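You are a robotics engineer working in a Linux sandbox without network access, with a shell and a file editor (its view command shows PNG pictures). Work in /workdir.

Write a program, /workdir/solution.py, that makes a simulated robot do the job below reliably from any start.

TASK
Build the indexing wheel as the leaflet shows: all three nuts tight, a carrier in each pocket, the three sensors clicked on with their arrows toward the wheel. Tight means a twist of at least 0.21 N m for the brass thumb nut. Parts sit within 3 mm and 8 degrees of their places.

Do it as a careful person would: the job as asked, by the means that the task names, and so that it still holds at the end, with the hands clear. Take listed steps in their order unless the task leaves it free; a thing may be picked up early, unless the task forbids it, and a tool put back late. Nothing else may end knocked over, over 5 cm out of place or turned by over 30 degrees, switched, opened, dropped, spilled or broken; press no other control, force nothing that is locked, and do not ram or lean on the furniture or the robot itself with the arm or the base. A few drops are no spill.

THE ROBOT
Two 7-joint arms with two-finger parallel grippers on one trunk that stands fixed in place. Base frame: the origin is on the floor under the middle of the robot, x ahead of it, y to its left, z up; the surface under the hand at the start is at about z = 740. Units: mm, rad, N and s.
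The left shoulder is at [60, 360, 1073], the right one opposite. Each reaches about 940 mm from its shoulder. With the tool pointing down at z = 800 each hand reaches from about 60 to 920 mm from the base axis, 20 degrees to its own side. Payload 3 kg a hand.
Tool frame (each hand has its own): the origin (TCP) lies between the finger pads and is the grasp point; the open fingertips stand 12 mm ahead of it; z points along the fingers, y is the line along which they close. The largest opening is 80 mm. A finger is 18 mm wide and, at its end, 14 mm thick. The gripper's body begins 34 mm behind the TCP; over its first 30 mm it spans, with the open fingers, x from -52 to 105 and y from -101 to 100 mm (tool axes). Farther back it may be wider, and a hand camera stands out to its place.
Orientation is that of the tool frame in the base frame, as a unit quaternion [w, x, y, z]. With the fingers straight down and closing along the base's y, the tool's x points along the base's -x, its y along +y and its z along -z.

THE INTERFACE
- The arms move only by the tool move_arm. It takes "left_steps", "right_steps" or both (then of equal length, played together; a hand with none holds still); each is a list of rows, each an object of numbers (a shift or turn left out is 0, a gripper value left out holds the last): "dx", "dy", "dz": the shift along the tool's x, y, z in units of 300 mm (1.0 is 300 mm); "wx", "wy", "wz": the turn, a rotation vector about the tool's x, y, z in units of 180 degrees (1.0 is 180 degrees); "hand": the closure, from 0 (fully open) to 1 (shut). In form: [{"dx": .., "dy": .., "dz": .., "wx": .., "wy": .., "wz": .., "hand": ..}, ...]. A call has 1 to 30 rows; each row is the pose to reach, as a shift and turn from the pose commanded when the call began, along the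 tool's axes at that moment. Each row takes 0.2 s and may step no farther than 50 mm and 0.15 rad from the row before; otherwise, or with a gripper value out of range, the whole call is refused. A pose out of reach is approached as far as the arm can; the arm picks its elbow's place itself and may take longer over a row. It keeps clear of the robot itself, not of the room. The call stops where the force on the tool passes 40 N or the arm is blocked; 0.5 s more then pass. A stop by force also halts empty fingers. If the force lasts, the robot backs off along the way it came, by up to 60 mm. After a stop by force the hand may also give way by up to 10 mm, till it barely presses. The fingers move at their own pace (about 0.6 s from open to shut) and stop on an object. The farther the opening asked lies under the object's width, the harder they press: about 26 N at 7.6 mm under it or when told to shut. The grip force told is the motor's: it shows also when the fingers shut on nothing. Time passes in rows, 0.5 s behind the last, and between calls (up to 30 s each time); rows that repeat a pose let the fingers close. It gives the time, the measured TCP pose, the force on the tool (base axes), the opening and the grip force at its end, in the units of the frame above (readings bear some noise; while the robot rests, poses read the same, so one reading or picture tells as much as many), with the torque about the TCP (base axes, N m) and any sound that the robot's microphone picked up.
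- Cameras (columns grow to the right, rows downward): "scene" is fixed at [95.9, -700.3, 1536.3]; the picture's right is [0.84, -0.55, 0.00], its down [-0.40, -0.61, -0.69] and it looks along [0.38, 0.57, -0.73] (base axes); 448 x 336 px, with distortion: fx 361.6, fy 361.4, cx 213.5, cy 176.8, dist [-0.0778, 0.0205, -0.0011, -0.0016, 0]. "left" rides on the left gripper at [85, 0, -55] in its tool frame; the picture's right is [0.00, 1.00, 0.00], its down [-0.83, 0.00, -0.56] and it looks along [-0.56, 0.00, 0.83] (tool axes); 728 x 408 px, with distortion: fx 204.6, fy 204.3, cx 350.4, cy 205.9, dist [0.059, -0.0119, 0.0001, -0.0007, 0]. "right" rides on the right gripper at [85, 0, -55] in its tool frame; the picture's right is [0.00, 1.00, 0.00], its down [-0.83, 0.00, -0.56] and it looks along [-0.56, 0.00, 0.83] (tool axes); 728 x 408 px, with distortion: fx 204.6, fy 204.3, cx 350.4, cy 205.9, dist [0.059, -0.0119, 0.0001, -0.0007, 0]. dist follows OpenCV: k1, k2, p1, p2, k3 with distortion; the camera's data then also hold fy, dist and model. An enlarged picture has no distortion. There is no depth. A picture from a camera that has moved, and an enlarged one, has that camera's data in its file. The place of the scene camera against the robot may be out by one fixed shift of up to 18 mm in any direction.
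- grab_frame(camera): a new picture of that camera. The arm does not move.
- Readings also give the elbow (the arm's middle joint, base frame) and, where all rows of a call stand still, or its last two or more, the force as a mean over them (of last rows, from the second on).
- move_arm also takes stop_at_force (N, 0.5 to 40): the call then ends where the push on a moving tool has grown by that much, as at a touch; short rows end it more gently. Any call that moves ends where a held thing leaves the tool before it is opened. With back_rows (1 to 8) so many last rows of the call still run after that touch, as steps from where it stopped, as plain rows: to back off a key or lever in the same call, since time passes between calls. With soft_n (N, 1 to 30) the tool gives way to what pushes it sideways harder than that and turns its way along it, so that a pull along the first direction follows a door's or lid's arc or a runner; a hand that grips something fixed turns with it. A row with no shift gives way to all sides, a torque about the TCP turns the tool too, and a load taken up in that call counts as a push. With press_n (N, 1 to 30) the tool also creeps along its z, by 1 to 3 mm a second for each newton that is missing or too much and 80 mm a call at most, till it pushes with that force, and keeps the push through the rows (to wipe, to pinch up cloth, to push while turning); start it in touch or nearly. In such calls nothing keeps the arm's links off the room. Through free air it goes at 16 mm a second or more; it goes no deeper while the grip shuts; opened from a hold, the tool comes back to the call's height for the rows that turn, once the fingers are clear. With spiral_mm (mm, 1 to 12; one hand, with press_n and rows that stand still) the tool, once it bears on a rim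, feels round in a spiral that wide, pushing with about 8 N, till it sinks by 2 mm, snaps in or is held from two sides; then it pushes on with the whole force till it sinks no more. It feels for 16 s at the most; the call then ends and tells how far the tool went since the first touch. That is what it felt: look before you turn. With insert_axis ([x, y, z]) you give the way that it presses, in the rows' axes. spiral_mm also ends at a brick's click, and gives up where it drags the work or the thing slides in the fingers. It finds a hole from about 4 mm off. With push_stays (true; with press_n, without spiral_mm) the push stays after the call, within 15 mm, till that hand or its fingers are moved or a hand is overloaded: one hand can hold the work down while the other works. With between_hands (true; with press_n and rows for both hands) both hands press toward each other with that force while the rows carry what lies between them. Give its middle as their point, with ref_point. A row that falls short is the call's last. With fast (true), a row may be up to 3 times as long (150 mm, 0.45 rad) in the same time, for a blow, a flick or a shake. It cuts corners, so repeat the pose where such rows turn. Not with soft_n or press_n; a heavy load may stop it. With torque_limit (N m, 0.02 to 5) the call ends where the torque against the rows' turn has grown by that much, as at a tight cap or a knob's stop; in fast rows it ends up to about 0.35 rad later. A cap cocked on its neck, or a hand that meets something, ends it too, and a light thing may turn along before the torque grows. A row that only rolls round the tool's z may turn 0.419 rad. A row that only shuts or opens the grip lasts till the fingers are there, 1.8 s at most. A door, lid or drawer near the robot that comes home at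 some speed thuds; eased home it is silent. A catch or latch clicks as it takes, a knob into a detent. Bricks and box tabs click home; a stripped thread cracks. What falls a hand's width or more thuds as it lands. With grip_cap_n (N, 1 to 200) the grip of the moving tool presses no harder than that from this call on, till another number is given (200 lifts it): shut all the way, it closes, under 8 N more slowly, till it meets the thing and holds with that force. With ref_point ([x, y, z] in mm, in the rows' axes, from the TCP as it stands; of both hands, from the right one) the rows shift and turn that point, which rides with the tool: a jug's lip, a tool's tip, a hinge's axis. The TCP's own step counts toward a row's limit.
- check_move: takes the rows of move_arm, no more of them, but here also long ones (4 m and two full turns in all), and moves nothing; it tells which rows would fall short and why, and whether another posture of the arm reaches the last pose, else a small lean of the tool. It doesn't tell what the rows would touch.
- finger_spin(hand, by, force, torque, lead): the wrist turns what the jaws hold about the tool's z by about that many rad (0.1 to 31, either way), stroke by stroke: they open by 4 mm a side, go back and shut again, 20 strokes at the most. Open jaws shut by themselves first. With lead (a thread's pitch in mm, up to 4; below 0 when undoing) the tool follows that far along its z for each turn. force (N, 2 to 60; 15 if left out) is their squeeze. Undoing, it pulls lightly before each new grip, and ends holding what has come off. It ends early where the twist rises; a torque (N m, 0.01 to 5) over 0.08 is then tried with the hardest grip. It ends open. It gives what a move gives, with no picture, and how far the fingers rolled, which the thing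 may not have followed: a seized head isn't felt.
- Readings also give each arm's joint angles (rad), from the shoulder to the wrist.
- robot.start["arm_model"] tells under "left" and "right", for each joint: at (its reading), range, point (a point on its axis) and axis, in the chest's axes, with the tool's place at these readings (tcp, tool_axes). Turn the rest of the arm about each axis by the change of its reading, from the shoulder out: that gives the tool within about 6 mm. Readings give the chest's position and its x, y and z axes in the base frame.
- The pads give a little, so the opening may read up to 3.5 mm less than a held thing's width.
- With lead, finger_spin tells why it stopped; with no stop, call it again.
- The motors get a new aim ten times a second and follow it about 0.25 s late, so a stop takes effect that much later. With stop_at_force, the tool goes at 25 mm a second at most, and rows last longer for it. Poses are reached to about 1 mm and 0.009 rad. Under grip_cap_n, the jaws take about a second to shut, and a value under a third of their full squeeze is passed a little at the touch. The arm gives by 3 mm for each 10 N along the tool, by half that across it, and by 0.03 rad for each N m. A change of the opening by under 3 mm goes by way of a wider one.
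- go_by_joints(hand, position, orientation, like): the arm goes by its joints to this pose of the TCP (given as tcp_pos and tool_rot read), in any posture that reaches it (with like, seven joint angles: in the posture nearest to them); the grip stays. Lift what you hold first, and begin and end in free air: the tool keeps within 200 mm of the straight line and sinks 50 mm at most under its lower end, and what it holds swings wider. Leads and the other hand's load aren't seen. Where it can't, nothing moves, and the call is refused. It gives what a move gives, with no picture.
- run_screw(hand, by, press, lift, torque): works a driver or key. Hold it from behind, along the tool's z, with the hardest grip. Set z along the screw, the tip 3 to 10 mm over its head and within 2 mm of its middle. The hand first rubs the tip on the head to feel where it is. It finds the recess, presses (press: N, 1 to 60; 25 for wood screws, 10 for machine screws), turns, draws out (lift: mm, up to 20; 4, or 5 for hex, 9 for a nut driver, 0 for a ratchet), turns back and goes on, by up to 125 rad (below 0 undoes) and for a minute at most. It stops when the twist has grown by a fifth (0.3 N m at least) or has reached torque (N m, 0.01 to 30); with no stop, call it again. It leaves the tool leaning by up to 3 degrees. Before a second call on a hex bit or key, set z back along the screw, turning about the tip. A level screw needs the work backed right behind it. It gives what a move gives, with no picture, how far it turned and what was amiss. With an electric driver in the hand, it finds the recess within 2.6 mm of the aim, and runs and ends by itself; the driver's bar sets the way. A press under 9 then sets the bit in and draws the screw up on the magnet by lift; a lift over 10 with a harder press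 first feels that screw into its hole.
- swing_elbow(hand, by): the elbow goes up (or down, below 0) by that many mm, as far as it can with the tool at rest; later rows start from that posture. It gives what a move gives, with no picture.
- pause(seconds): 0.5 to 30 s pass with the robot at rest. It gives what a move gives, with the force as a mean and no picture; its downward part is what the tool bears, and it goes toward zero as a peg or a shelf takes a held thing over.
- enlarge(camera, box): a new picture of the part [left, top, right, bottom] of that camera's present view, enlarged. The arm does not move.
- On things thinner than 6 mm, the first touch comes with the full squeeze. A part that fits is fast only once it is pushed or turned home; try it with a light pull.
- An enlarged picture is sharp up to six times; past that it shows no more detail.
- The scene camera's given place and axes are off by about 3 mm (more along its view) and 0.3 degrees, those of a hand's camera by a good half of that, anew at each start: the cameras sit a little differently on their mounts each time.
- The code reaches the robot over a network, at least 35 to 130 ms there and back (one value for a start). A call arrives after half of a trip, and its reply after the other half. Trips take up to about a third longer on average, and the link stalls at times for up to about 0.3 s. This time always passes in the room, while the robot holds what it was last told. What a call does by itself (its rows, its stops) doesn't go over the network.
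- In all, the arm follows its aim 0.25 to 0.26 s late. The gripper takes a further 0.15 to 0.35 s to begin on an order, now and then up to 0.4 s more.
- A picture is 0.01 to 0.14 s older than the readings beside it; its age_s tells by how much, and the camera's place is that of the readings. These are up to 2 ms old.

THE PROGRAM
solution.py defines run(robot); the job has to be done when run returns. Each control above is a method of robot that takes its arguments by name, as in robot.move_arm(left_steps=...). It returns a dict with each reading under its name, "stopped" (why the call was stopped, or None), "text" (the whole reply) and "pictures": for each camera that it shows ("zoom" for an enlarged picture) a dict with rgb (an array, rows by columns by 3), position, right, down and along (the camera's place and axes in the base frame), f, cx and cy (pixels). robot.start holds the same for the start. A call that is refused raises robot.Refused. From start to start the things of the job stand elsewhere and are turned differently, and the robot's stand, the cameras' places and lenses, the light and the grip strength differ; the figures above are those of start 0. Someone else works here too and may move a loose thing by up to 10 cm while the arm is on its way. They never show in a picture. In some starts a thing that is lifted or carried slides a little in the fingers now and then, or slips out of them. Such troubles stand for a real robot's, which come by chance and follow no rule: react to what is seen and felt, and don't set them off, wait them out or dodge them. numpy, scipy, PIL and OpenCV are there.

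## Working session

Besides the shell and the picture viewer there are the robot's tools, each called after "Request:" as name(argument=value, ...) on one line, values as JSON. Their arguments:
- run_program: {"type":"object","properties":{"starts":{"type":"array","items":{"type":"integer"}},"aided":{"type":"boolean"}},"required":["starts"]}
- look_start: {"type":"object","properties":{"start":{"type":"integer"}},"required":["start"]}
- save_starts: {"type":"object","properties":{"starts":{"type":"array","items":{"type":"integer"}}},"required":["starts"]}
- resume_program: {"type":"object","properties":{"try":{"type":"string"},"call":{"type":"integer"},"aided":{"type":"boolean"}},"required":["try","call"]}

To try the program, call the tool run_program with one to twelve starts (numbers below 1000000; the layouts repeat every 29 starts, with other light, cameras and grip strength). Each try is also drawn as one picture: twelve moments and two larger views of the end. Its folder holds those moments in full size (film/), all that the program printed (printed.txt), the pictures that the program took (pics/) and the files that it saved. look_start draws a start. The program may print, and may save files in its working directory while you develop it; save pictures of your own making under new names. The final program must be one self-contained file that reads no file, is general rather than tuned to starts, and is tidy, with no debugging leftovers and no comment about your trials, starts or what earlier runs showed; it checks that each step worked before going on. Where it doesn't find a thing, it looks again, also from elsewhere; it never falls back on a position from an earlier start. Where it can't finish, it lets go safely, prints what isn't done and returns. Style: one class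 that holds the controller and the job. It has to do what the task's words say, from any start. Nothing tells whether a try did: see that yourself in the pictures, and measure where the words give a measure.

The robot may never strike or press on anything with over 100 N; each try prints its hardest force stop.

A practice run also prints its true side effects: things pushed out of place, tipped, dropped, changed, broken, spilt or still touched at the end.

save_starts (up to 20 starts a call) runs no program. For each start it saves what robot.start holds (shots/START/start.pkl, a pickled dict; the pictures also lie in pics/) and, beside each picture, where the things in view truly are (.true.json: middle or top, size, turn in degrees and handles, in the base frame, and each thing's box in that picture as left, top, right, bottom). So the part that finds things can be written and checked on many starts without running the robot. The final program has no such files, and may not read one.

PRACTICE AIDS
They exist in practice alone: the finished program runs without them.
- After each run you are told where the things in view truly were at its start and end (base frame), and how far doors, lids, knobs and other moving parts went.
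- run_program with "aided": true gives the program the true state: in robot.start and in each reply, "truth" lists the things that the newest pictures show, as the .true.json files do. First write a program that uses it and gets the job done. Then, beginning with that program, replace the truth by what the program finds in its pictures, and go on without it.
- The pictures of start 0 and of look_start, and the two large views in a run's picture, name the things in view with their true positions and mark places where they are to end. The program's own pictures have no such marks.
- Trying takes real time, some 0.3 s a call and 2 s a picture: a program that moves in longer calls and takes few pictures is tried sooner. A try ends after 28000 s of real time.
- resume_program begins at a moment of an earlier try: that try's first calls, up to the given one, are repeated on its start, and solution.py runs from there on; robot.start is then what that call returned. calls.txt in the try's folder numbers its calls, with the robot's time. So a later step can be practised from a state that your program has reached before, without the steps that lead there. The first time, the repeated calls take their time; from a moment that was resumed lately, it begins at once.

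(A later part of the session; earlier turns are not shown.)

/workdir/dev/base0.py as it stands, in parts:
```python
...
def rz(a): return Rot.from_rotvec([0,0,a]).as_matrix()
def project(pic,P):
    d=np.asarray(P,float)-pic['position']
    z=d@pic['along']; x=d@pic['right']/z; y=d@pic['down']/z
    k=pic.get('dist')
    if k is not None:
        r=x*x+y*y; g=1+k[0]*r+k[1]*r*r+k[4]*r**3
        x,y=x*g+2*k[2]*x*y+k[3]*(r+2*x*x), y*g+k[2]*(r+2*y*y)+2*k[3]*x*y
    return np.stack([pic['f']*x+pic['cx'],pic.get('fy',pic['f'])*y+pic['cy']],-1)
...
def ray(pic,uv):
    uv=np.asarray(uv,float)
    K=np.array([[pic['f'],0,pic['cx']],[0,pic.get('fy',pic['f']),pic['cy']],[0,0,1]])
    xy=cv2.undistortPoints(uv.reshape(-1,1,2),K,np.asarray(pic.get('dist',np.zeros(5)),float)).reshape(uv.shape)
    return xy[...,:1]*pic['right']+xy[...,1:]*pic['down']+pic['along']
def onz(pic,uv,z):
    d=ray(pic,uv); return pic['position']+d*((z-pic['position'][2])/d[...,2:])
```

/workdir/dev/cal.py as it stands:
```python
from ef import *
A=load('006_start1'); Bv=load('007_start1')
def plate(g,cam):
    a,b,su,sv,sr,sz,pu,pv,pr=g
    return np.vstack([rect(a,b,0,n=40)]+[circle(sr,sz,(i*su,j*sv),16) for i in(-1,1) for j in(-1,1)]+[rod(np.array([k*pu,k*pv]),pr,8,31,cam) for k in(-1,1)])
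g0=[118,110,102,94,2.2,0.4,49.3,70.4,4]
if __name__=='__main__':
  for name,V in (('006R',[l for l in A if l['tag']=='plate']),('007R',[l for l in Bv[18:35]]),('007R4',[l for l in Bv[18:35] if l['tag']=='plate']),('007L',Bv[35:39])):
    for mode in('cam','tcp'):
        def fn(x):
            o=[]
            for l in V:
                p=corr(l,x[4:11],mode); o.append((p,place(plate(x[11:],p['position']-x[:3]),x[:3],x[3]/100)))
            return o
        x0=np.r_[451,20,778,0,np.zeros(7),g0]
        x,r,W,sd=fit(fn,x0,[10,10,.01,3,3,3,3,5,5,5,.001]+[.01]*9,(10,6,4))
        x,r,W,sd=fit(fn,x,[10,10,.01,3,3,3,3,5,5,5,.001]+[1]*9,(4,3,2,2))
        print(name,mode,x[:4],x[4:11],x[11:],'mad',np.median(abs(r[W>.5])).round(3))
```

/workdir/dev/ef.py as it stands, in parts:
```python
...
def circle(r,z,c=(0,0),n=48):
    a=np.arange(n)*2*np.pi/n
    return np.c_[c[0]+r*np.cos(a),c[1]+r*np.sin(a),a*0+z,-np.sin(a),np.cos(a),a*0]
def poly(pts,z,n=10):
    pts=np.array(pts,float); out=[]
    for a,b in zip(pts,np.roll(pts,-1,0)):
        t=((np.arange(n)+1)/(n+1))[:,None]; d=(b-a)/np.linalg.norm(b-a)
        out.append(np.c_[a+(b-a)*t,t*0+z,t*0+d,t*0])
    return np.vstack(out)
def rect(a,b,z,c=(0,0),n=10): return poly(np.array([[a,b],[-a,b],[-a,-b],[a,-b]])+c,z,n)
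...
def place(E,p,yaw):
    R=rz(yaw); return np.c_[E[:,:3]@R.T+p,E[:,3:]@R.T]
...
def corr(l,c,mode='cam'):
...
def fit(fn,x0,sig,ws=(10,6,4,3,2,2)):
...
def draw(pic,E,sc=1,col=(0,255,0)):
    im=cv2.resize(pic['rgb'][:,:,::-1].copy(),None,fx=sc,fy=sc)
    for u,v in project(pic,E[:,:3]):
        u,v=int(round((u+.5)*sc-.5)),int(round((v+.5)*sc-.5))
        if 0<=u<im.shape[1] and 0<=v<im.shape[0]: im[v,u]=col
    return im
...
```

```bash
cd /workdir; cat > dev/cal2.py <<'E'
from cal import *
VR=[l for l in A if l['tag']=='plate']+Bv[18:35]+[Bv[3],Bv[16],Bv[17],A[1],A[6],A[18]]
VL=Bv[35:39]+[Bv[0],Bv[2],Bv[40]]
if __name__=='__main__':
 for name,V in (('R',VR),('L',VL)):
  for mode in('cam','tcp'):
    for fs in (.001,10):
        def mk(V):
          def fn(x):
            o=[]
            for l in V:
                p=corr(l,x[4:11],mode); o.append((p,place(plate(x[12:]*(1+x[11]/100),p['position']-x[:3]),x[:3],x[3]/100)))
            return o
          return fn
        x0=np.r_[450,20,776,0,np.zeros(8),g0]
        x,r,W,sd=fit(mk([l for l in V if l['pic']['f']<600]),x0,[10,10,10,3,3,3,3,5,5,5,fs,5]+[.01]*9,(14,10,10,6,4))
        x,r,W,sd=fit(mk(V),x,[10,10,10,3,3,3,3,5,5,5,fs,5]+[1]*9,(10,6,4,3,2,2,2))
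        print(name,mode,x[:4],x[4:11],x[12:]*(1+x[11]/100),'mad',np.median(abs(r[W>.5])).round(3))
        n=len(r)//len(V)
    print(np.array([np.median(abs(a[b>.5])) if (b>.5).sum() else -1 for a,b in zip(r.reshape(-1,n),W.reshape(-1,n))]))
E
python3 dev/cal2.py 2>&1 | grep -v Warn
```

```text
R cam [451.13  20.08 783.62  -0.5 ] [-1.59  1.19  2.6  -1.26 -2.9   3.21 -0.  ] [112.25 105.15  96.61  88.52   2.06   0.93  46.79  66.83   3.89] mad 0.32
R cam [451.16  20.09 783.99  -0.41] [-1.77  1.04  2.08 -0.75 -2.16  2.58 -1.2 ] [112.43 105.31  96.71  88.63   2.05   1.01  46.81  66.82   3.89] mad 0.329
[ 0.36  0.36  0.41  0.35  0.29  0.54  0.32  0.41  0.5   0.47  0.1  -1.    0.32  0.21  0.34  0.17 -1.    0.14  0.22  0.32  0.16  1.63  0.52  0.26  0.18  0.29  0.29  0.15
  0.72]
R tcp [449.88  19.87 785.53  -0.4 ] [-1.68  1.03  0.06 -0.22 -2.52  2.2  -0.  ] [112.32 105.32  96.62  88.6    2.05   1.    46.86  66.9    3.88] mad 0.315
R tcp [449.89  19.87 785.41  -0.4 ] [-1.76  1.02  0.3  -0.24 -2.49  2.24 -1.07] [112.35 105.34  96.65  88.63   2.05   0.99  46.86  66.9    3.88] mad 0.31
[ 0.37  0.22  0.28  0.3   0.38  0.29  0.29  0.42  0.44  0.45  0.1  -1.    0.31  0.19  0.42  0.23 -1.    0.51  1.28  0.48  0.11 -1.    0.95  0.28  0.2   0.3   0.27  0.24
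  0.48]
L cam [449.27  19.88 783.55   0.13] [-1.46 -0.01  0.35 -0.9   0.42 -1.79  0.  ] [111.37 104.3   96.02  88.03   1.93   0.83  46.54  66.34   3.79] mad 0.239
L cam [449.27  19.88 783.37   0.14] [-1.11  0.02  0.24 -1.47  0.4  -1.88  1.72] [111.38 104.33  96.04  88.06   1.92   0.82  46.56  66.39   3.8 ] mad 0.24
[0.26 0.19 0.3  0.17 0.26 0.35 0.21]
L tcp [450.03  19.8  782.24   0.12] [-1.41  0.05  1.75 -1.26  0.03 -1.96  0.  ] [111.37 104.31  95.96  87.97   1.96   0.94  46.51  66.27   3.8 ] mad 0.241
L tcp [450.03  19.79 781.93   0.13] [-1.05  0.05  1.77 -1.84  0.07 -2.04  1.79] [111.39 104.34  95.98  88.     1.95   0.93  46.53  66.33   3.81] mad 0.242
[0.26 0.19 0.26 0.24 0.24 0.26 0.18]
```

```bash
cd /workdir; cat > dev/cal3.py <<'E'
from cal2 import *
g1=np.array([111.4,104.35,96,88,1.97,0.9,46.46,66.35,3.8])
def mk(V,mode):
    def fn(x):
        o=[]
        for l in V:
            p=corr(l,x[4:10],mode); o.append((p,place(plate(g1,p['position']-x[:3]),x[:3],x[3]/100)))
        return o
    return fn
def calib(V,mode):
    x0=np.r_[450,20,784,0,np.zeros(6)]
    x,r,W,sd=fit(mk([l for l in V if l['pic']['f']<600],mode),x0,[10,10,10,3,3,3,3,5,5,5],(10,10,6,4))
    return fit(mk(V,mode),x,[10,10,10,3,3,3,3,5,5,5],(6,4,3,2,2,2))
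if __name__=='__main__':
 for name,V in (('R6',[l for l in A if l['tag']=='plate']+[A[18]]),('R7',[l for l in Bv[18:35] if l['tag']=='plate']+[Bv[3],Bv[4]]),('L',VL)):
  for mode in('cam','tcp'):
    x,r,W,sd=calib(V,mode)
    print(name,mode,x,'mad',np.median(abs(r[W>.5])).round(3))
    o=[]
    for l in V:
        y=fit(mk([l],mode),x,[3,3,3,3]+[1e-3]*6,(3,2,2))[0]; o.append(y[:4]-x[:4])
    print(np.array(o).T)
E
python3 dev/cal3.py 2>&1 | grep -v Warn
```

```text
R6 cam [451.17  20.1  788.3   -0.1   -2.14   0.54  -0.79  -0.36   0.41   0.66] mad 0.35
[[ 0.03  0.1   0.08 -0.05  0.16 -0.25 -1.41]
 [-0.03  0.12  0.05  0.08 -0.03 -0.11 -1.49]
 [-0.1  -0.1   0.13  0.06 -0.04 -0.01  0.71]
 [-0.1  -0.   -0.05  0.    0.09 -0.16 -0.09]]
R6 tcp [449.93  19.9  787.27  -0.18  -2.16   0.39  -0.2   -0.17   0.5    1.2 ] mad 0.329
[[ 0.03 -0.03  0.02  0.15  0.02 -0.12 -1.64]
 [ 0.1   0.01  0.05  0.14 -0.04 -0.24 -1.74]
 [ 0.09 -0.18  0.03  0.1   0.13 -0.13  0.84]
 [-0.07  0.02 -0.03  0.02  0.11 -0.19 -0.07]]
R7 cam [451.16  20.11 785.29  -0.15  -2.17   0.64   2.16  -0.96   0.3    0.88] mad 0.237
[[ 0.04  0.01  0.1  -0.22 -0.36 -0.08]
 [ 0.26  0.03  0.05 -0.22 -0.16 -1.54]
 [-0.    0.17 -0.02 -0.35 -0.35  0.4 ]
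 [-0.21 -0.03  0.02 -0.09  0.08  0.11]]
R7 tcp [449.87  19.9  786.1   -0.04  -2.13   0.44   1.06  -0.75   1.3   -0.18] mad 0.215
[[-0.12  0.05 -0.02 -0.06 -0.16 -0.09]
 [ 0.1  -0.04  0.12 -0.29 -0.02 -1.63]
 [ 0.29  0.05  0.05 -0.59 -0.61  0.39]
 [-0.19 -0.02  0.04 -0.09  0.1   0.14]]
L cam [449.27  19.89 784.17   0.09  -1.49   0.04  -0.31  -0.86   0.27  -1.68] mad 0.25
[[-0.05  0.05 -0.01 -0.03 -0.34  0.26  0.06]
 [-0.22  0.13  0.2  -0.11 -0.28  0.33 -0.39]
 [ 0.22 -0.13  0.21 -0.11 -0.13 -0.   -0.19]
 [ 0.15  0.03 -0.1   0.03  0.01  0.32 -0.09]]
L tcp [450.02  19.8  782.52   0.09  -1.38   0.07   1.42  -1.23  -0.04  -1.9 ] mad 0.249
[[-0.08 -0.    0.06 -0.07 -0.33 -0.01  0.09]
 [-0.15  0.06 -0.02  0.11 -0.36  0.37 -0.12]
 [ 0.1   0.1   0.13 -0.32 -0.36  0.11 -0.04]
 [ 0.17  0.04 -0.08  0.05 -0.01  0.29 -0.07]]
```

```bash
cd /workdir; cat > dev/feat.py <<'E'
from cal3 import *
x=calib([l for l in Bv[18:35] if l['tag']=='plate']+[Bv[3]],'cam')[0]
def vert(a,b,z0,z1,c): return np.vstack([np.c_[np.tile([c[0]+i*a,c[1]+j*b],(12,1)),np.linspace(z0,z1,12),np.tile([0,0,1],(12,1))] for i in(-1,1) for j in(-1,1)])
def models(g,cam):
    return dict(
    pin=np.vstack([circle(g[0],g[1],(46.46,66.35)),rod(np.array([46.46,66.35]),g[2],3,30,cam)]),
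    stud=np.vstack([circle(g[3],g[4],(-46.46,66.35)),rod(np.array([-46.46,66.35]),g[5],3,34,cam)]),
    shaft=np.vstack([circle(g[6],g[7]),rod(np.zeros(2),g[8],48,62,cam),rect(g[9],g[9],g[10]),vert(g[9],g[9],2,36,(0,0))]),
    post=np.vstack([rect(g[12],g[13],g[14],(g[11],0)),vert(g[12],g[13],2,36,(g[11],0)),rect(g[15],g[16],g[17],(g[11],0)),rect(g[15],g[16],g[14],(g[11],0))]),
    peg=np.vstack([rect(g[20],g[21],0,(g[18],g[19])),rect(g[20],g[21],g[22],(g[18],g[19])),vert(g[20],g[21],1,6,(g[18],g[19]))]))
g=np.array([2.6,34,3.8,3,39,3.9,3,66,3.9,6,40,100,8,8,44,4,6,50,-95,30,4,2.5,6.])
VV=Bv[18:35]
def fn(g):
    o=[]
    for l in VV:
        p=corr(l,x[4:10]); o.append((p,place(np.vstack(list(models(g,p['position']-x[:3]).values())),x[:3],x[3]/100)))
    return o
if __name__=='__main__':
  g=fit(fn,g,np.ones(len(g))*2,(10,8,6,4,3,3))[0]; print(g)
  F=fn(g); ims=[draw(*F[i-18])[:,160:568] for i in (19,20,21,28,22,29,23,30)]
  cv2.imwrite('v/a.png',np.vstack([np.hstack(ims[:4]),np.hstack(ims[4:])]))
E
python3 dev/feat.py
```

```text
[  3.    34.08   3.85   2.96  40.42   3.81   2.95  66.73   3.98   6.98  38.99 100.05   7.78   9.26  42.74   3.73   6.41  49.97 -95.77  29.99   4.15   3.21   0.21]
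```

View /workdir/v/a.png

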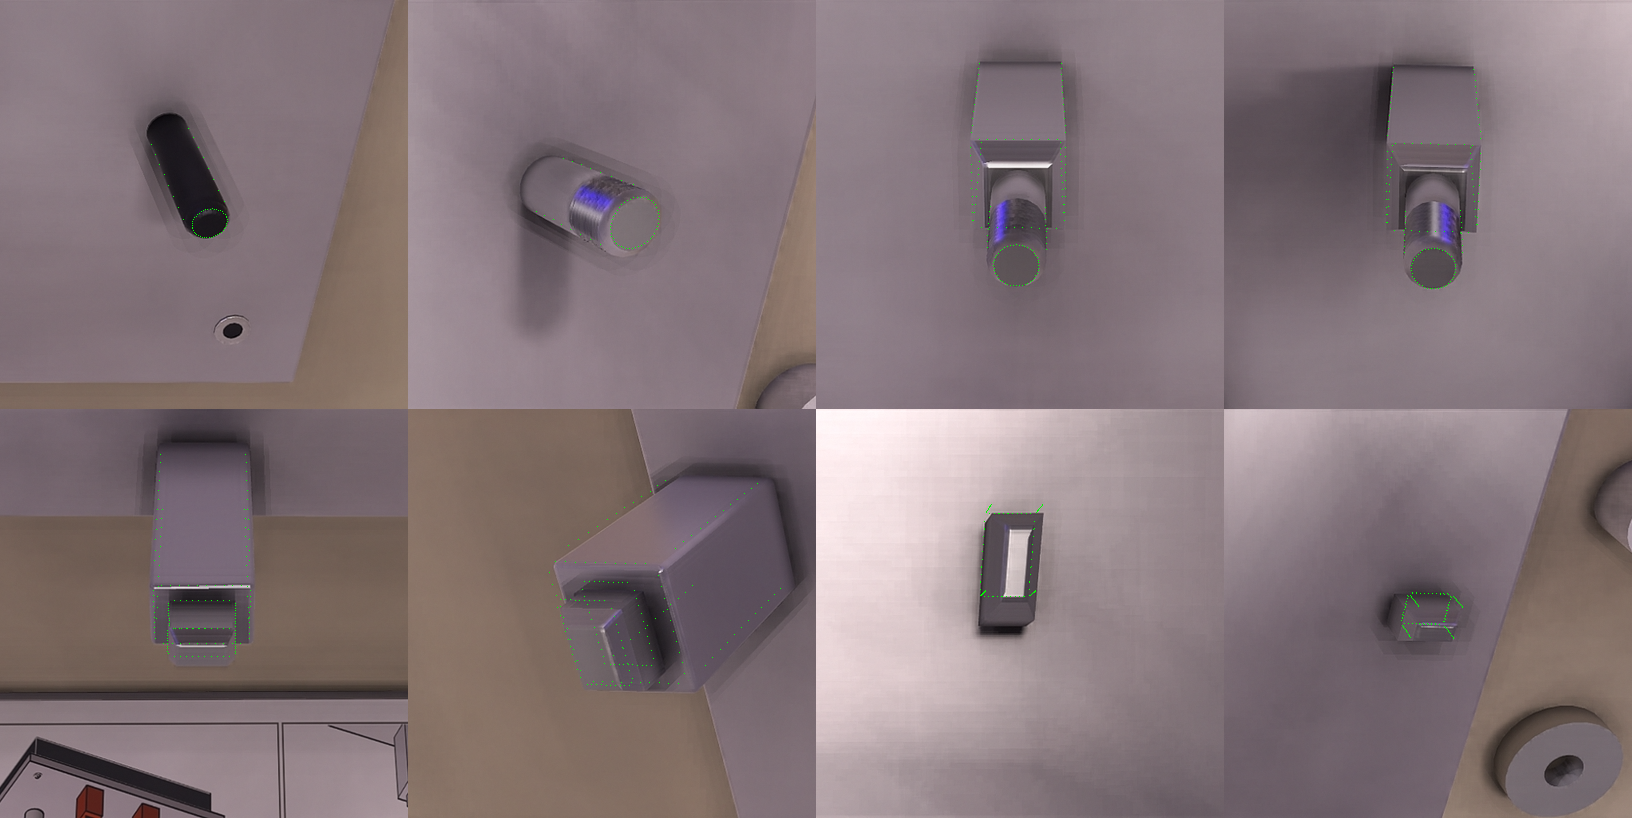

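```bash
cd /workdir; cat > dev/feat2.py <<'E'
from feat import *
def tri(obs,c=x[4:10]):
    A_=np.zeros((3,3)); b=np.zeros(3)
    obs=[(corr(l,c),uv) for l,uv in obs]
    for p,uv in obs:
        d=ray(p,np.array(uv,float)); d/=np.linalg.norm(d); M=np.eye(3)-np.outer(d,d); A_+=M; b+=M@p['position']
    X=np.linalg.solve(A_,b); return X,np.array([np.linalg.norm(project(p,X)-uv) for p,uv in obs])
for n,i,a,j,b in (('post--',22,(153,178),29,(253,162)),('post-+',22,(252,178),29,(286,282)),('post+-',22,(153,234),29,(147,156)),
  ('ppeg--',22,(178,236),29,(195,221)),('ppeg-+',22,(228,236),29,(213,281)),('ppeg+-',22,(178,256),29,(157,219)),
  ('peg--',23,(192,121),30,(230,218)),('peg+-',23,(187,188),30,(196,217)),('peg++',23,(209,188),30,(196,231)),('peg-+',23,(214,121),30,(228,231))):
    X,e=tri([(Bv[i],np.add(a,(160,0))),(Bv[j],np.add(b,(160,0)))]); print(n,rz(-x[3]/100)@(X-x[:3]),e)
xl=calib(VL,'cam')[0]
# put plate top at 784 for both
cR=x[4:10].copy(); cR[2]+=x[2]-784; cL=xl[4:10].copy(); cL[2]+=xl[2]-784
print(cR,cL)
def arc(r,a0,a1,z,c=(0,0),n=16):
    a=np.radians(np.linspace(a0,a1,n)); return np.c_[c[0]+r*np.cos(a),c[1]+r*np.sin(a),a*0+z,-np.sin(a),np.cos(a),a*0]
def ngon(r,z): a=np.arange(12)*np.pi/6; return poly(np.c_[r*np.cos(a),r*np.sin(a)],z,4)
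def rail(g):
    c=np.array([-81,0]); h=[c+g[3]*np.array([np.cos(np.radians(g[4])),k*np.sin(np.radians(g[4]))]) for k in(-1,1)]
    return np.vstack([arc(g[0],-30,30,0,c,30),arc(g[1],-30,30,0,c,30),circle(g[2],0,h[0],20),circle(g[2],0,h[1],20),arc(g[5],45,205,0,h[1]),arc(g[5],-45,-205,0,h[0])])
def wheel(g):
    one=np.vstack([arc(g[0],26,64,g[1]),arc(g[2],90,270,g[1],(g[3],0))])
    return np.vstack([place(one,0,k*np.pi/2) for k in range(4)]+[circle(g[4],0),rect(g[5],g[5],0)])
def sens(g): return np.vstack([rect(g[0],g[1],0),poly([[g[2],0],[g[3],g[4]],[g[3],-g[4]]],0.1)])
two=lambda g:np.vstack([circle(g[0],0),circle(g[1],0)])
jobs=[('spacer',[A[10],A[11]],cR,[385,-255,756,0],two,[9,4.65]),
('rail',[A[12],A[13]],cR,[426+np.cos(2.27)*7,-159+7*np.sin(2.27),750,130],rail,[70,92,4.65,81,35,11]),
('carrier',[A[14],A[15]],cR,[496,-377,786,0],two,[15.5,8.5]),
('nut',[A[16],A[17]],cR,[367,-309,756,116],lambda g:np.vstack([ngon(g[0],0),circle(g[1],-.4)]),[15,4.3]),
('wheel',[A[20],A[21],Bv[39]],cL,[559.3,246,757,127],wheel,[57.5,-12,20,48,14.5,7.5]),
('ring',[A[22],A[23]],cL,[274.3,347,750,0],two,[17,10.3]),
('collar',[A[24],A[25]],cL,[291.3,110,748,0],two,[14,4.65])]
ims=[]
print('scan',[tri([(Bv[6],u),(Bv[6],u)],cR) if 0 else onz(corr(Bv[6],cR),np.array(u,float),770) for u in ((431,306),(358,235),(471,212),(283,207),(534,156),(553,300))])
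print('or',[onz(corr(Bv[9],cR),np.array(u,float),770) for u in ((381,277),(402,177),(476,229),(410,130),(514,205),(419,321))])
for nm,V,i,tip,b1,b2,g0_ in (('scanner',Bv[6:9],6,(431,306),(358,235),(471,212),[14,20,8,-6,9]),('orange',Bv[9:12],9,(381,277),(402,177),(476,229),[10,8,7,-6,6])):
    for z in (766,770,774):
        t,a,b=onz(corr(Bv[i],cR),np.array([tip,b1,b2],float),z); m=(a+b)/2; d=t-m
        jobs.append((nm,V,cR,[*((t+m)/2),np.degrees(np.arctan2(d[1],d[0]))],sens,g0_))
for nm,V,c,p0,mod,g0_ in jobs:
    f=lambda y:[(corr(l,c),place(mod(y[4:]),y[:3],np.radians(y[3]))) for l in V]
    y,r,W,sd=fit(f,np.r_[p0,g0_],[3,3,3,5]+[2]*len(g0_),(16,12,10,8,6,4,3,2,2))
    print(nm,y,np.median(abs(r[W>.5])).round(2),((abs(r)<1)&(W>.3)).mean().round(2))
E
python3 dev/feat2.py
```

```text
post-- [90.47 -9.07 45.22] [0.31 0.39]
post-+ [90.36  9.44 45.24] [0.64 0.79]
post+- [105.25  -9.49  45.19] [0.55 0.73]
ppeg-- [95.37 -4.2  55.25] [0.15 0.19]
ppeg-+ [95.59  4.91 54.96] [0.44 0.57]
ppeg+- [100.52  -4.31  55.26] [0.45 0.6 ]
peg-- [-96.87  28.43  11.2 ] [0.61 0.36]
peg+- [-90.52  28.41  11.21] [0.75 0.47]
peg++ [-90.56  30.84  12.38] [2.65 1.7 ]
peg-+ [-96.9   30.97  11.64] [1.76 1.08]
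[-2.28  0.83  3.4  -0.43 -0.27  0.28] [-1.49  0.04 -0.13 -0.86  0.27 -1.68]
scan [array([ 533.22, -312.31,  770.  ]), array([ 520.45, -324.3 ,  770.  ]), array([ 516.62, -306.64,  770.  ]), array([ 515.69, -335.94,  770.  ]), array([ 507.63, -297.67,  770.  ]), array([ 532.16, -292.25,  770.  ])]
or [array([ 255.34, -136.8 ,  770.  ]), array([ 240.85, -134.  ,  770.  ]), array([ 248.25, -123.9 ,  770.  ]), array([ 234.54, -133.03,  770.  ]), array([ 244.83, -118.96,  770.  ]), array([ 262.26, -131.39,  770.  ])]
spacer [ 384.89 -254.49  754.84    0.      8.94    4.63] 0.27 0.92
rail [ 422.32 -152.93  748.78  130.09   69.81   91.69    4.71   80.81   34.95   10.79] 0.11 0.95
carrier [ 495.86 -376.51  783.7    -0.     16.11    8.65] 0.3 0.53
nut [ 367.28 -308.09  754.84  115.8    14.95    4.28] 0.82 0.53
wheel [559.39 246.53 755.3  127.49  58.   -12.06  21.35  48.03  16.06   7.25] 0.41 0.76
ring [274.86 347.03 745.03  -0.    17.3   10.67] 0.24 0.97
collar [291.33 110.47 746.57   0.    13.95   4.65] 0.25 0.64
scanner [ 526.68 -313.98  770.74   12.11   15.57   20.04    6.22   -8.94    8.97] 0.28 0.58
scanner [ 523.84 -314.59  770.72   12.11   12.66   20.03    9.01   -6.04    8.99] 0.24 0.62
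scanner [ 523.84 -314.59  770.72   12.12   12.66   20.03    9.01   -6.04    8.99] 0.24 0.63
orange [ 250.64 -134.19  771.14  -35.83    8.47    8.83    5.06   -8.47    6.28] 0.15 0.6
orange [ 248.55 -132.69  771.15  -35.82   11.05    8.83    7.62   -5.9     6.28] 0.12 0.61
orange [ 248.55 -132.69  771.15  -35.82   11.05    8.83    7.62   -5.9     6.28] 0.12 0.61
```

```bash
mkdir -p /workdir/src && cd /workdir
cat > src/a_head.py <<'E'
"""Builds the indexing wheel that the leaflet shows, with two arms and their hand cameras.

Lengths are in mm and angles in rad. A pose is a 4 x 4 matrix in the robot's base frame. A part's
frame has its origin in the middle of its foot; the plate's frame has it on top, under the shaft,
with x toward the tall post. An edge model is an array of short 3D strokes, shaped (n, 2, 3).
"""
import itertools
import re

import cv2
import numpy as np
from scipy.spatial.transform import Rotation


# ---------------------------------------------------------------------------------- geometry

def pose(xyz=(0, 0, 0), yaw=0.0, pitch=0.0, roll=0.0):
    frame = np.eye(4)
    frame[:3, :3] = Rotation.from_euler("ZYX", [yaw, pitch, roll]).as_matrix()
    frame[:3, 3] = xyz
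    return frame


def tool_pose(xyz, yaw=0.0, lean=0.0):
    """Fingers down, the camera looking along `yaw`; a positive lean raises the camera."""
    return pose(xyz, yaw, lean + np.pi)


def nudged(frame, shift, turn=(0, 0, 0)):
    """The pose shifted, and turned about its own origin, both in its parent's axes."""
    frame = frame.copy()
    frame[:3, :3] = Rotation.from_rotvec(turn).as_matrix() @ frame[:3, :3]
    frame[:3, 3] += shift
    return frame


def raised(frame, height):
    return nudged(frame, (0, 0, height))


def apply(frame, points):
    return np.asarray(points, float) @ frame[:3, :3].T + frame[:3, 3]


def turn_between(first, second):
    return Rotation.from_matrix(first[:3, :3].T @ second[:3, :3]).as_rotvec()


def wrap(angle):
    return (angle + np.pi) % (2 * np.pi) - np.pi


def arc(radius, centre=(0, 0), first=0, last=360, corners=73):
    angles = np.radians(np.linspace(first, last, corners))
    return np.c_[np.cos(angles), np.sin(angles)] * radius + centre


def rectangle(half_x, half_y, centre=(0, 0)):
    return np.array([(1, 1), (-1, 1), (-1, -1), (1, -1), (1, 1)]) * (half_x, half_y) + centre


def arrow(tip, tail, half_width):
    return np.array([(tip, 0), (tail, half_width), (tail, -half_width), (tip, 0)])


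def level(line, *heights):
    """A plane figure repeated at each of the heights."""
    return np.vstack([np.c_[line, np.full(len(line), float(z))] for z in heights])


def strokes(line, spacing):
    """The edge model of a 3D polyline."""
    run_length = np.r_[0, np.cumsum(np.linalg.norm(np.diff(line, axis=0), axis=1))]
    count = max(1, round(run_length[-1] / spacing))
    at = ((np.arange(count) + 0.5) * run_length[-1] / count)[:, None] + (0, 0.02)
    return np.stack([np.interp(at, run_length, line[:, axis]) for axis in range(3)], -1)


def outline(spacing, *figures):
    """The edge model of plane figures, each given with its height."""
    return np.vstack([strokes(level(line, z), spacing) for line, z in figures])


def lattice(xs, ys, zs):
    return np.stack(np.meshgrid(xs, ys, zs, indexing="ij"), -1).reshape(-1, 3).astype(float)


# ------------------------------------------------------------------------------------ vision

def project(view, points):
    local = (points - view["camera"][:3, 3]) @ view["camera"][:3, :3]
    return view["f"] * local[..., :2] / np.maximum(local[..., 2:], 1) + view["centre"]


def sample(image, pixels):
    """The image's values at the pixels; outside it, those of its border."""
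    columns = np.clip(np.rint(pixels[..., 0]), 0, image.shape[1] - 1).astype(int)
    rows = np.clip(np.rint(pixels[..., 1]), 0, image.shape[0] - 1).astype(int)
    return image[rows, columns]


def in_sight(view, points):
    """Which points lie within the picture and not behind the hand that took it."""
    pixels = project(view, points)
    seen = np.all((pixels > 3) & (pixels < np.array(view["log"].shape[1::-1]) - 4), axis=1)
    to_tool = np.linalg.inv(view["tool"])
    eye = apply(to_tool, view["camera"][:3, 3])
    rays = apply(to_tool, points) - eye + 1e-9
    for box in hand_boxes(view["opening"])[:5]:
        cuts = (box[:, None] - eye) / rays
        enter, leave = cuts.min(0).max(1), cuts.max(0).min(1)
        seen &= (enter > leave) | (enter > 0.995)
    return seen


def edge_field(view, blur):
    """Edge direction per pixel as a complex number of doubled angle, of size 0 to 1."""
    if ("field", blur) not in view:
        smooth = cv2.GaussianBlur(view["log"], (0, 0), blur)
        down, right = np.gradient(smooth, axis=(0, 1))
        tensor = ((right + 1j * down) ** 2).sum(2)
        field = -tensor / (abs(tensor) + (0.035 / (blur + 0.3)) ** 2)
        field[[0, -1]] = field[:, [0, -1]] = 0
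        view["field", blur] = field
    return view["field", blur]


def sweep(view, edges, places, blur):
    """How well the edges, shifted to each of the places, agree with the picture (-1 to 1)."""
    scores = []
    for chunk in np.array_split(places, 1 + len(places) * len(edges) // 200000):
        pixels = project(view, chunk[:, None, None] + edges)
        along = (pixels[:, :, 1] - pixels[:, :, 0]) @ (1, -1j)
        along /= abs(along) + 1e-12
        scores.append((sample(edge_field(view, blur), pixels[:, :, 0]) * along ** 2).real.mean(1))
    return np.concatenate(scores)


def nearest_edges(view, edges, reach):
    """For each stroke: the picture's edge within `reach` pixels, its normal and a weight."""
    pixels = project(view, edges)
    at, along = pixels[:, 0], pixels[:, 1] - pixels[:, 0]
    along /= np.linalg.norm(along, axis=1, keepdims=True) + 1e-12
    normal = along[:, ::-1] * (-1, 1)
    steps = np.arange(-reach - 1.5, reach + 1.6, 0.5)
    profile = 0
    for side in (-1, 0, 1):
        spots = (at + side * along)[:, None] + steps[:, None] * normal[:, None]
        profile = profile + cv2.remap(view["log"], spots.astype(np.float32), None,
                                      cv2.INTER_LINEAR, borderMode=cv2.BORDER_REPLICATE) / 3
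    slope = np.linalg.norm(profile[:, 4:] - profile[:, :-4], axis=2)
    before, middle, after, steps = slope[:, :-2], slope[:, 1:-1], slope[:, 2:], steps[3:-3]
    merit = (middle >= np.maximum(before, after)) * middle / (middle + 0.15)
    best = np.arange(len(at)), (merit * np.exp(-0.5 * (steps / reach) ** 2)).argmax(1)
    bend = np.maximum(2 * middle - before - after, 1e-6)[best]
    offset = steps[best[1]] + np.clip(0.25 * (after - before)[best] / bend, -0.25, 0.25)
    weight = (merit[best] > 0) * np.clip((middle[best] - 0.025) / 0.07, 0, 1)
    return at + offset[:, None] * normal, normal, weight


def align(scene, spread, reaches):
    """Fits parameters, zero give or take `spread`, so that modelled edges meet the pictures'.

    `scene(parameters)` lists (view, edges) pairs. Returns the parameters and the share of the
    edges in sight that were met.
    """
    spread = np.asarray(spread, float)
    x = np.zeros(len(spread))

    def drawn(parameters):
        return np.vstack([project(view, edges[:, 0]) for view, edges in scene(parameters * spread)])

    for reach in reaches:
        pairs = scene(x * spread)
        found = [nearest_edges(view, edges, reach) for view, edges in pairs]
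        target, normal, weight = (np.concatenate(column) for column in zip(*found))
        seen = np.concatenate([in_sight(view, edges[:, 0]) for view, edges in pairs])
        here = drawn(x)
        miss = ((here - target) * normal).sum(1)
        slopes = np.stack([((drawn(x + 1e-4 * unit) - here) * normal).sum(1) * 1e4
                           for unit in np.eye(len(x))], 1)
        step = np.zeros(len(x))
        for _ in range(6):
            trust = seen * weight / (1 + ((miss + slopes @ step) * 4 / reach) ** 2)
            step = -np.linalg.solve(slopes.T @ (slopes * trust[:, None]) + np.eye(len(x)),
                                    slopes.T @ (trust * miss) + x)
        x = x + step
    met = seen & (weight > 0.2) & (abs(miss + slopes @ step) < 0.6 * reaches[-1])
    return x * spread, met.sum() / max(seen.sum(), 0.4 * len(seen))
E
cat > src/b_model.py <<'E'


# ------------------------------------------------------------------------------- the robot

SHOULDER = {"left": np.array([60.0, 360.0, 1073.0]), "right": np.array([60.0, -360.0, 1073.0])}
SIDE = {"left": 1, "right": -1}
UPPER_ARM, FOREARM = 326.6, 392.8
WRIST_BEHIND, WRIST_ASIDE = 207.0, 88.0    # the wrist's centre as seen from the TCP
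WRIST_REACH = (228.0, 706.0)               # its usable distance from the shoulder
FINGERTIP = 12.0
FULL_OPENING = 80.0
CAMERA_MOUNT = np.array([[0, -0.82701, -0.56219, 85], [1, 0, 0, 0],
                         [0, -0.56219, 0.82701, -55], [0, 0, 0, 1]])


def hand_boxes(opening):
    """Lowest and highest corner, in the tool's frame, of boxes that enclose the hand."""
    pad = opening / 2
    return np.array([
        [(-9, pad, -9), (9, pad + 15, 12)], [(-9, -pad - 15, -9), (9, -pad, 12)],
        [(-11, pad + 5, -34), (11, pad + 27, -9)], [(-11, -pad - 27, -34), (11, -pad - 5, -9)],
        [(-20, -102, -64), (20, 102, -34)],          # palm
        [(-30, -106, -108), (30, 106, -64)],
        [(-53, -20, -98), (-20, 20, -49)],           # box on the back
        [(72, -14, -98), (108, 14, -55)],            # camera
        [(20, -7, -112), (85, 7, -74)],              # its stalk
        [(-47, -90, -160), (47, 90, -108)],          # flange
    ])


# --------------------------------------------------------------------------------- the kit

TABLE_Z = 740.0
PLATE_HEIGHT = 45.0
PLATE_HALF = (111.4, 104.35)
RAIL_RADIUS = 81.0
PINS = [(46.46, 66.35), (-46.46, -66.35)]
STUDS = [(46.46, -66.35), (-46.46, 66.35)]
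PEGS = [(-94.0, 30.0), (-94.0, -30.0)]
POST = (98.0, 0.0)
PLATE_EDGES = np.vstack(
    [outline(6, (rectangle(*PLATE_HALF), 0))]
    + [outline(0.8, (arc(1.97, screw), 0.9)) for screw in rectangle(96, 88)[:4]])
LEAFLET_SLOPE = pose((0, 0, 5), pitch=-1.017)
LEAFLET_EDGES = apply(LEAFLET_SLOPE, outline(12, (rectangle(150, 210, (150, 0)), 0)))


def plate_edges(plate, view):
    """The plate's rim, its screws, and the flanks of its two black pins as this view sees them."""
    eye = apply(np.linalg.inv(plate), view["camera"][:3, 3])[:2]
    edges = [PLATE_EDGES]
    for pin, side in itertools.product(PINS, (-3.83, 3.83)):
        across = (pin - eye)[::-1] * (-1, 1) / np.linalg.norm(pin - eye)
        edges.append(strokes(level([pin + side * across], 6, 31), 2.5))
    return apply(plate, np.vstack(edges))
E
cat > dev/survey_body.py <<'E'


class Builder:
    def __init__(self, robot):
        self.robot = robot
        self.reading = dict(robot.start)
        self.mount = {hand: CAMERA_MOUNT for hand in SIDE}
        self.log=[]
    def call(self, control, **arguments):
        reply = getattr(self.robot, control)(**arguments)
        self.reading.update(reply)
        return reply
    def tool(self, hand):
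        w, x, y, z = self.reading[f"{hand}_tool_rot"]
        return nudged(np.eye(4), self.reading[f"{hand}_tcp_pos"], Rotation.from_quat([x, y, z, w]).as_rotvec())
    def go(self,hand,T,settle=0):
        S=self.tool(hand); d=apply(np.linalg.inv(S),T[:3,3]); w=turn_between(S,T)
        n=int(max(np.linalg.norm(d)/48,np.linalg.norm(w)/.145))+1
        rows=[dict(zip(('dx','dy','dz','wx','wy','wz'),map(float,np.r_[d/300,w/np.pi]*i/n))) for i in range(1,n+1)]
        r=self.call('move_arm',**{hand+'_steps':rows})
        if 'out of reach' in r['text'] or r['stopped']: print(hand,T[:3,3],r['stopped'],[l for l in r['text'].split('\n') if 'reach' in l])
    def shot(self,hand,box,tag):
        t0=self.tool(hand)
        pic=self.call('enlarge',camera=hand,box=box)['pictures']['zoom']
        if tag=='cal': self.call('pause',seconds=0.5)
        self.log.append(dict(tag=tag,hand=hand,pic=pic,tool=t0,later=self.tool(hand),opening=self.reading[hand+'_width'],q=self.reading[hand+'_joint angles']))
        return dict(camera=t0@CAMERA_MOUNT,f=pic['f'],centre=np.array([pic['cx'],pic['cy']]),tool=t0,opening=80,log=cv2.GaussianBlur(np.log(pic['rgb']+np.float32(25)),(0,0),.7))
def run(robot):
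    import pickle,time
    t=time.time()
    b=Builder(robot)
    b.go('left',tool_pose((480,340,1120)))
    b.go('right',tool_pose((430,0,1060),0,0.15))
    v=b.shot('right',[0,0,728,408],'first')
    places=lattice(np.arange(350,720,3),np.arange(-150,150,3),[785])
    sc,yaw,i=max((s.max(),yaw,s.argmax()) for yaw in np.arange(-6,7)*.035 for s in [sweep(v,apply(pose(yaw=yaw),outline(16,(rectangle(*PLATE_HALF),0))),places,1.2)])
    P=pose(places[i],yaw); c=P[:3,3]
    for hand,s in (('right',-1),('left',1)):
        for yaw,lean,h,back in ((0,.5,150,35),(0,0,165,15),(1.57,0,165,15),(3.1,0,165,15),(3.1,.5,150,35),(1.57,.45,150,35)):
            yaw*=-s
            b.go(hand,tool_pose(apply(pose(c,yaw),(back,0,h)),yaw,lean))
            b.shot(hand,[120,0,580,258] if lean==0 else [120,66,580,324],'cal')
        lanes=[(0,-140),(250,-90),(270,60),(290,220),(310,330)] if s<0 else [(0,190),(290,290),(270,160),(240,10),(180,-130)]
        for y,x in lanes:
            p=np.array([c[0]+x,c[1]+s*y,1020 if y else 1010]); d=p[:2]-SHOULDER[hand][:2]; r=np.linalg.norm(d)
            p[:2]=SHOULDER[hand][:2]+d/r*np.clip(r,250,700)
            b.go(hand,tool_pose(p,0,.3))
            b.shot(hand,[130,10,570,256],'survey')
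        b.go(hand,tool_pose((480,s*340,1120)))
    pickle.dump(b.log,open('log.pkl','wb'))
    print(c,round(sc,2),round(time.time()-t))
E
cat src/a_head.py src/b_model.py dev/survey_body.py > solution.py; python3 -c "import solution"
```

```text
(no output)
```

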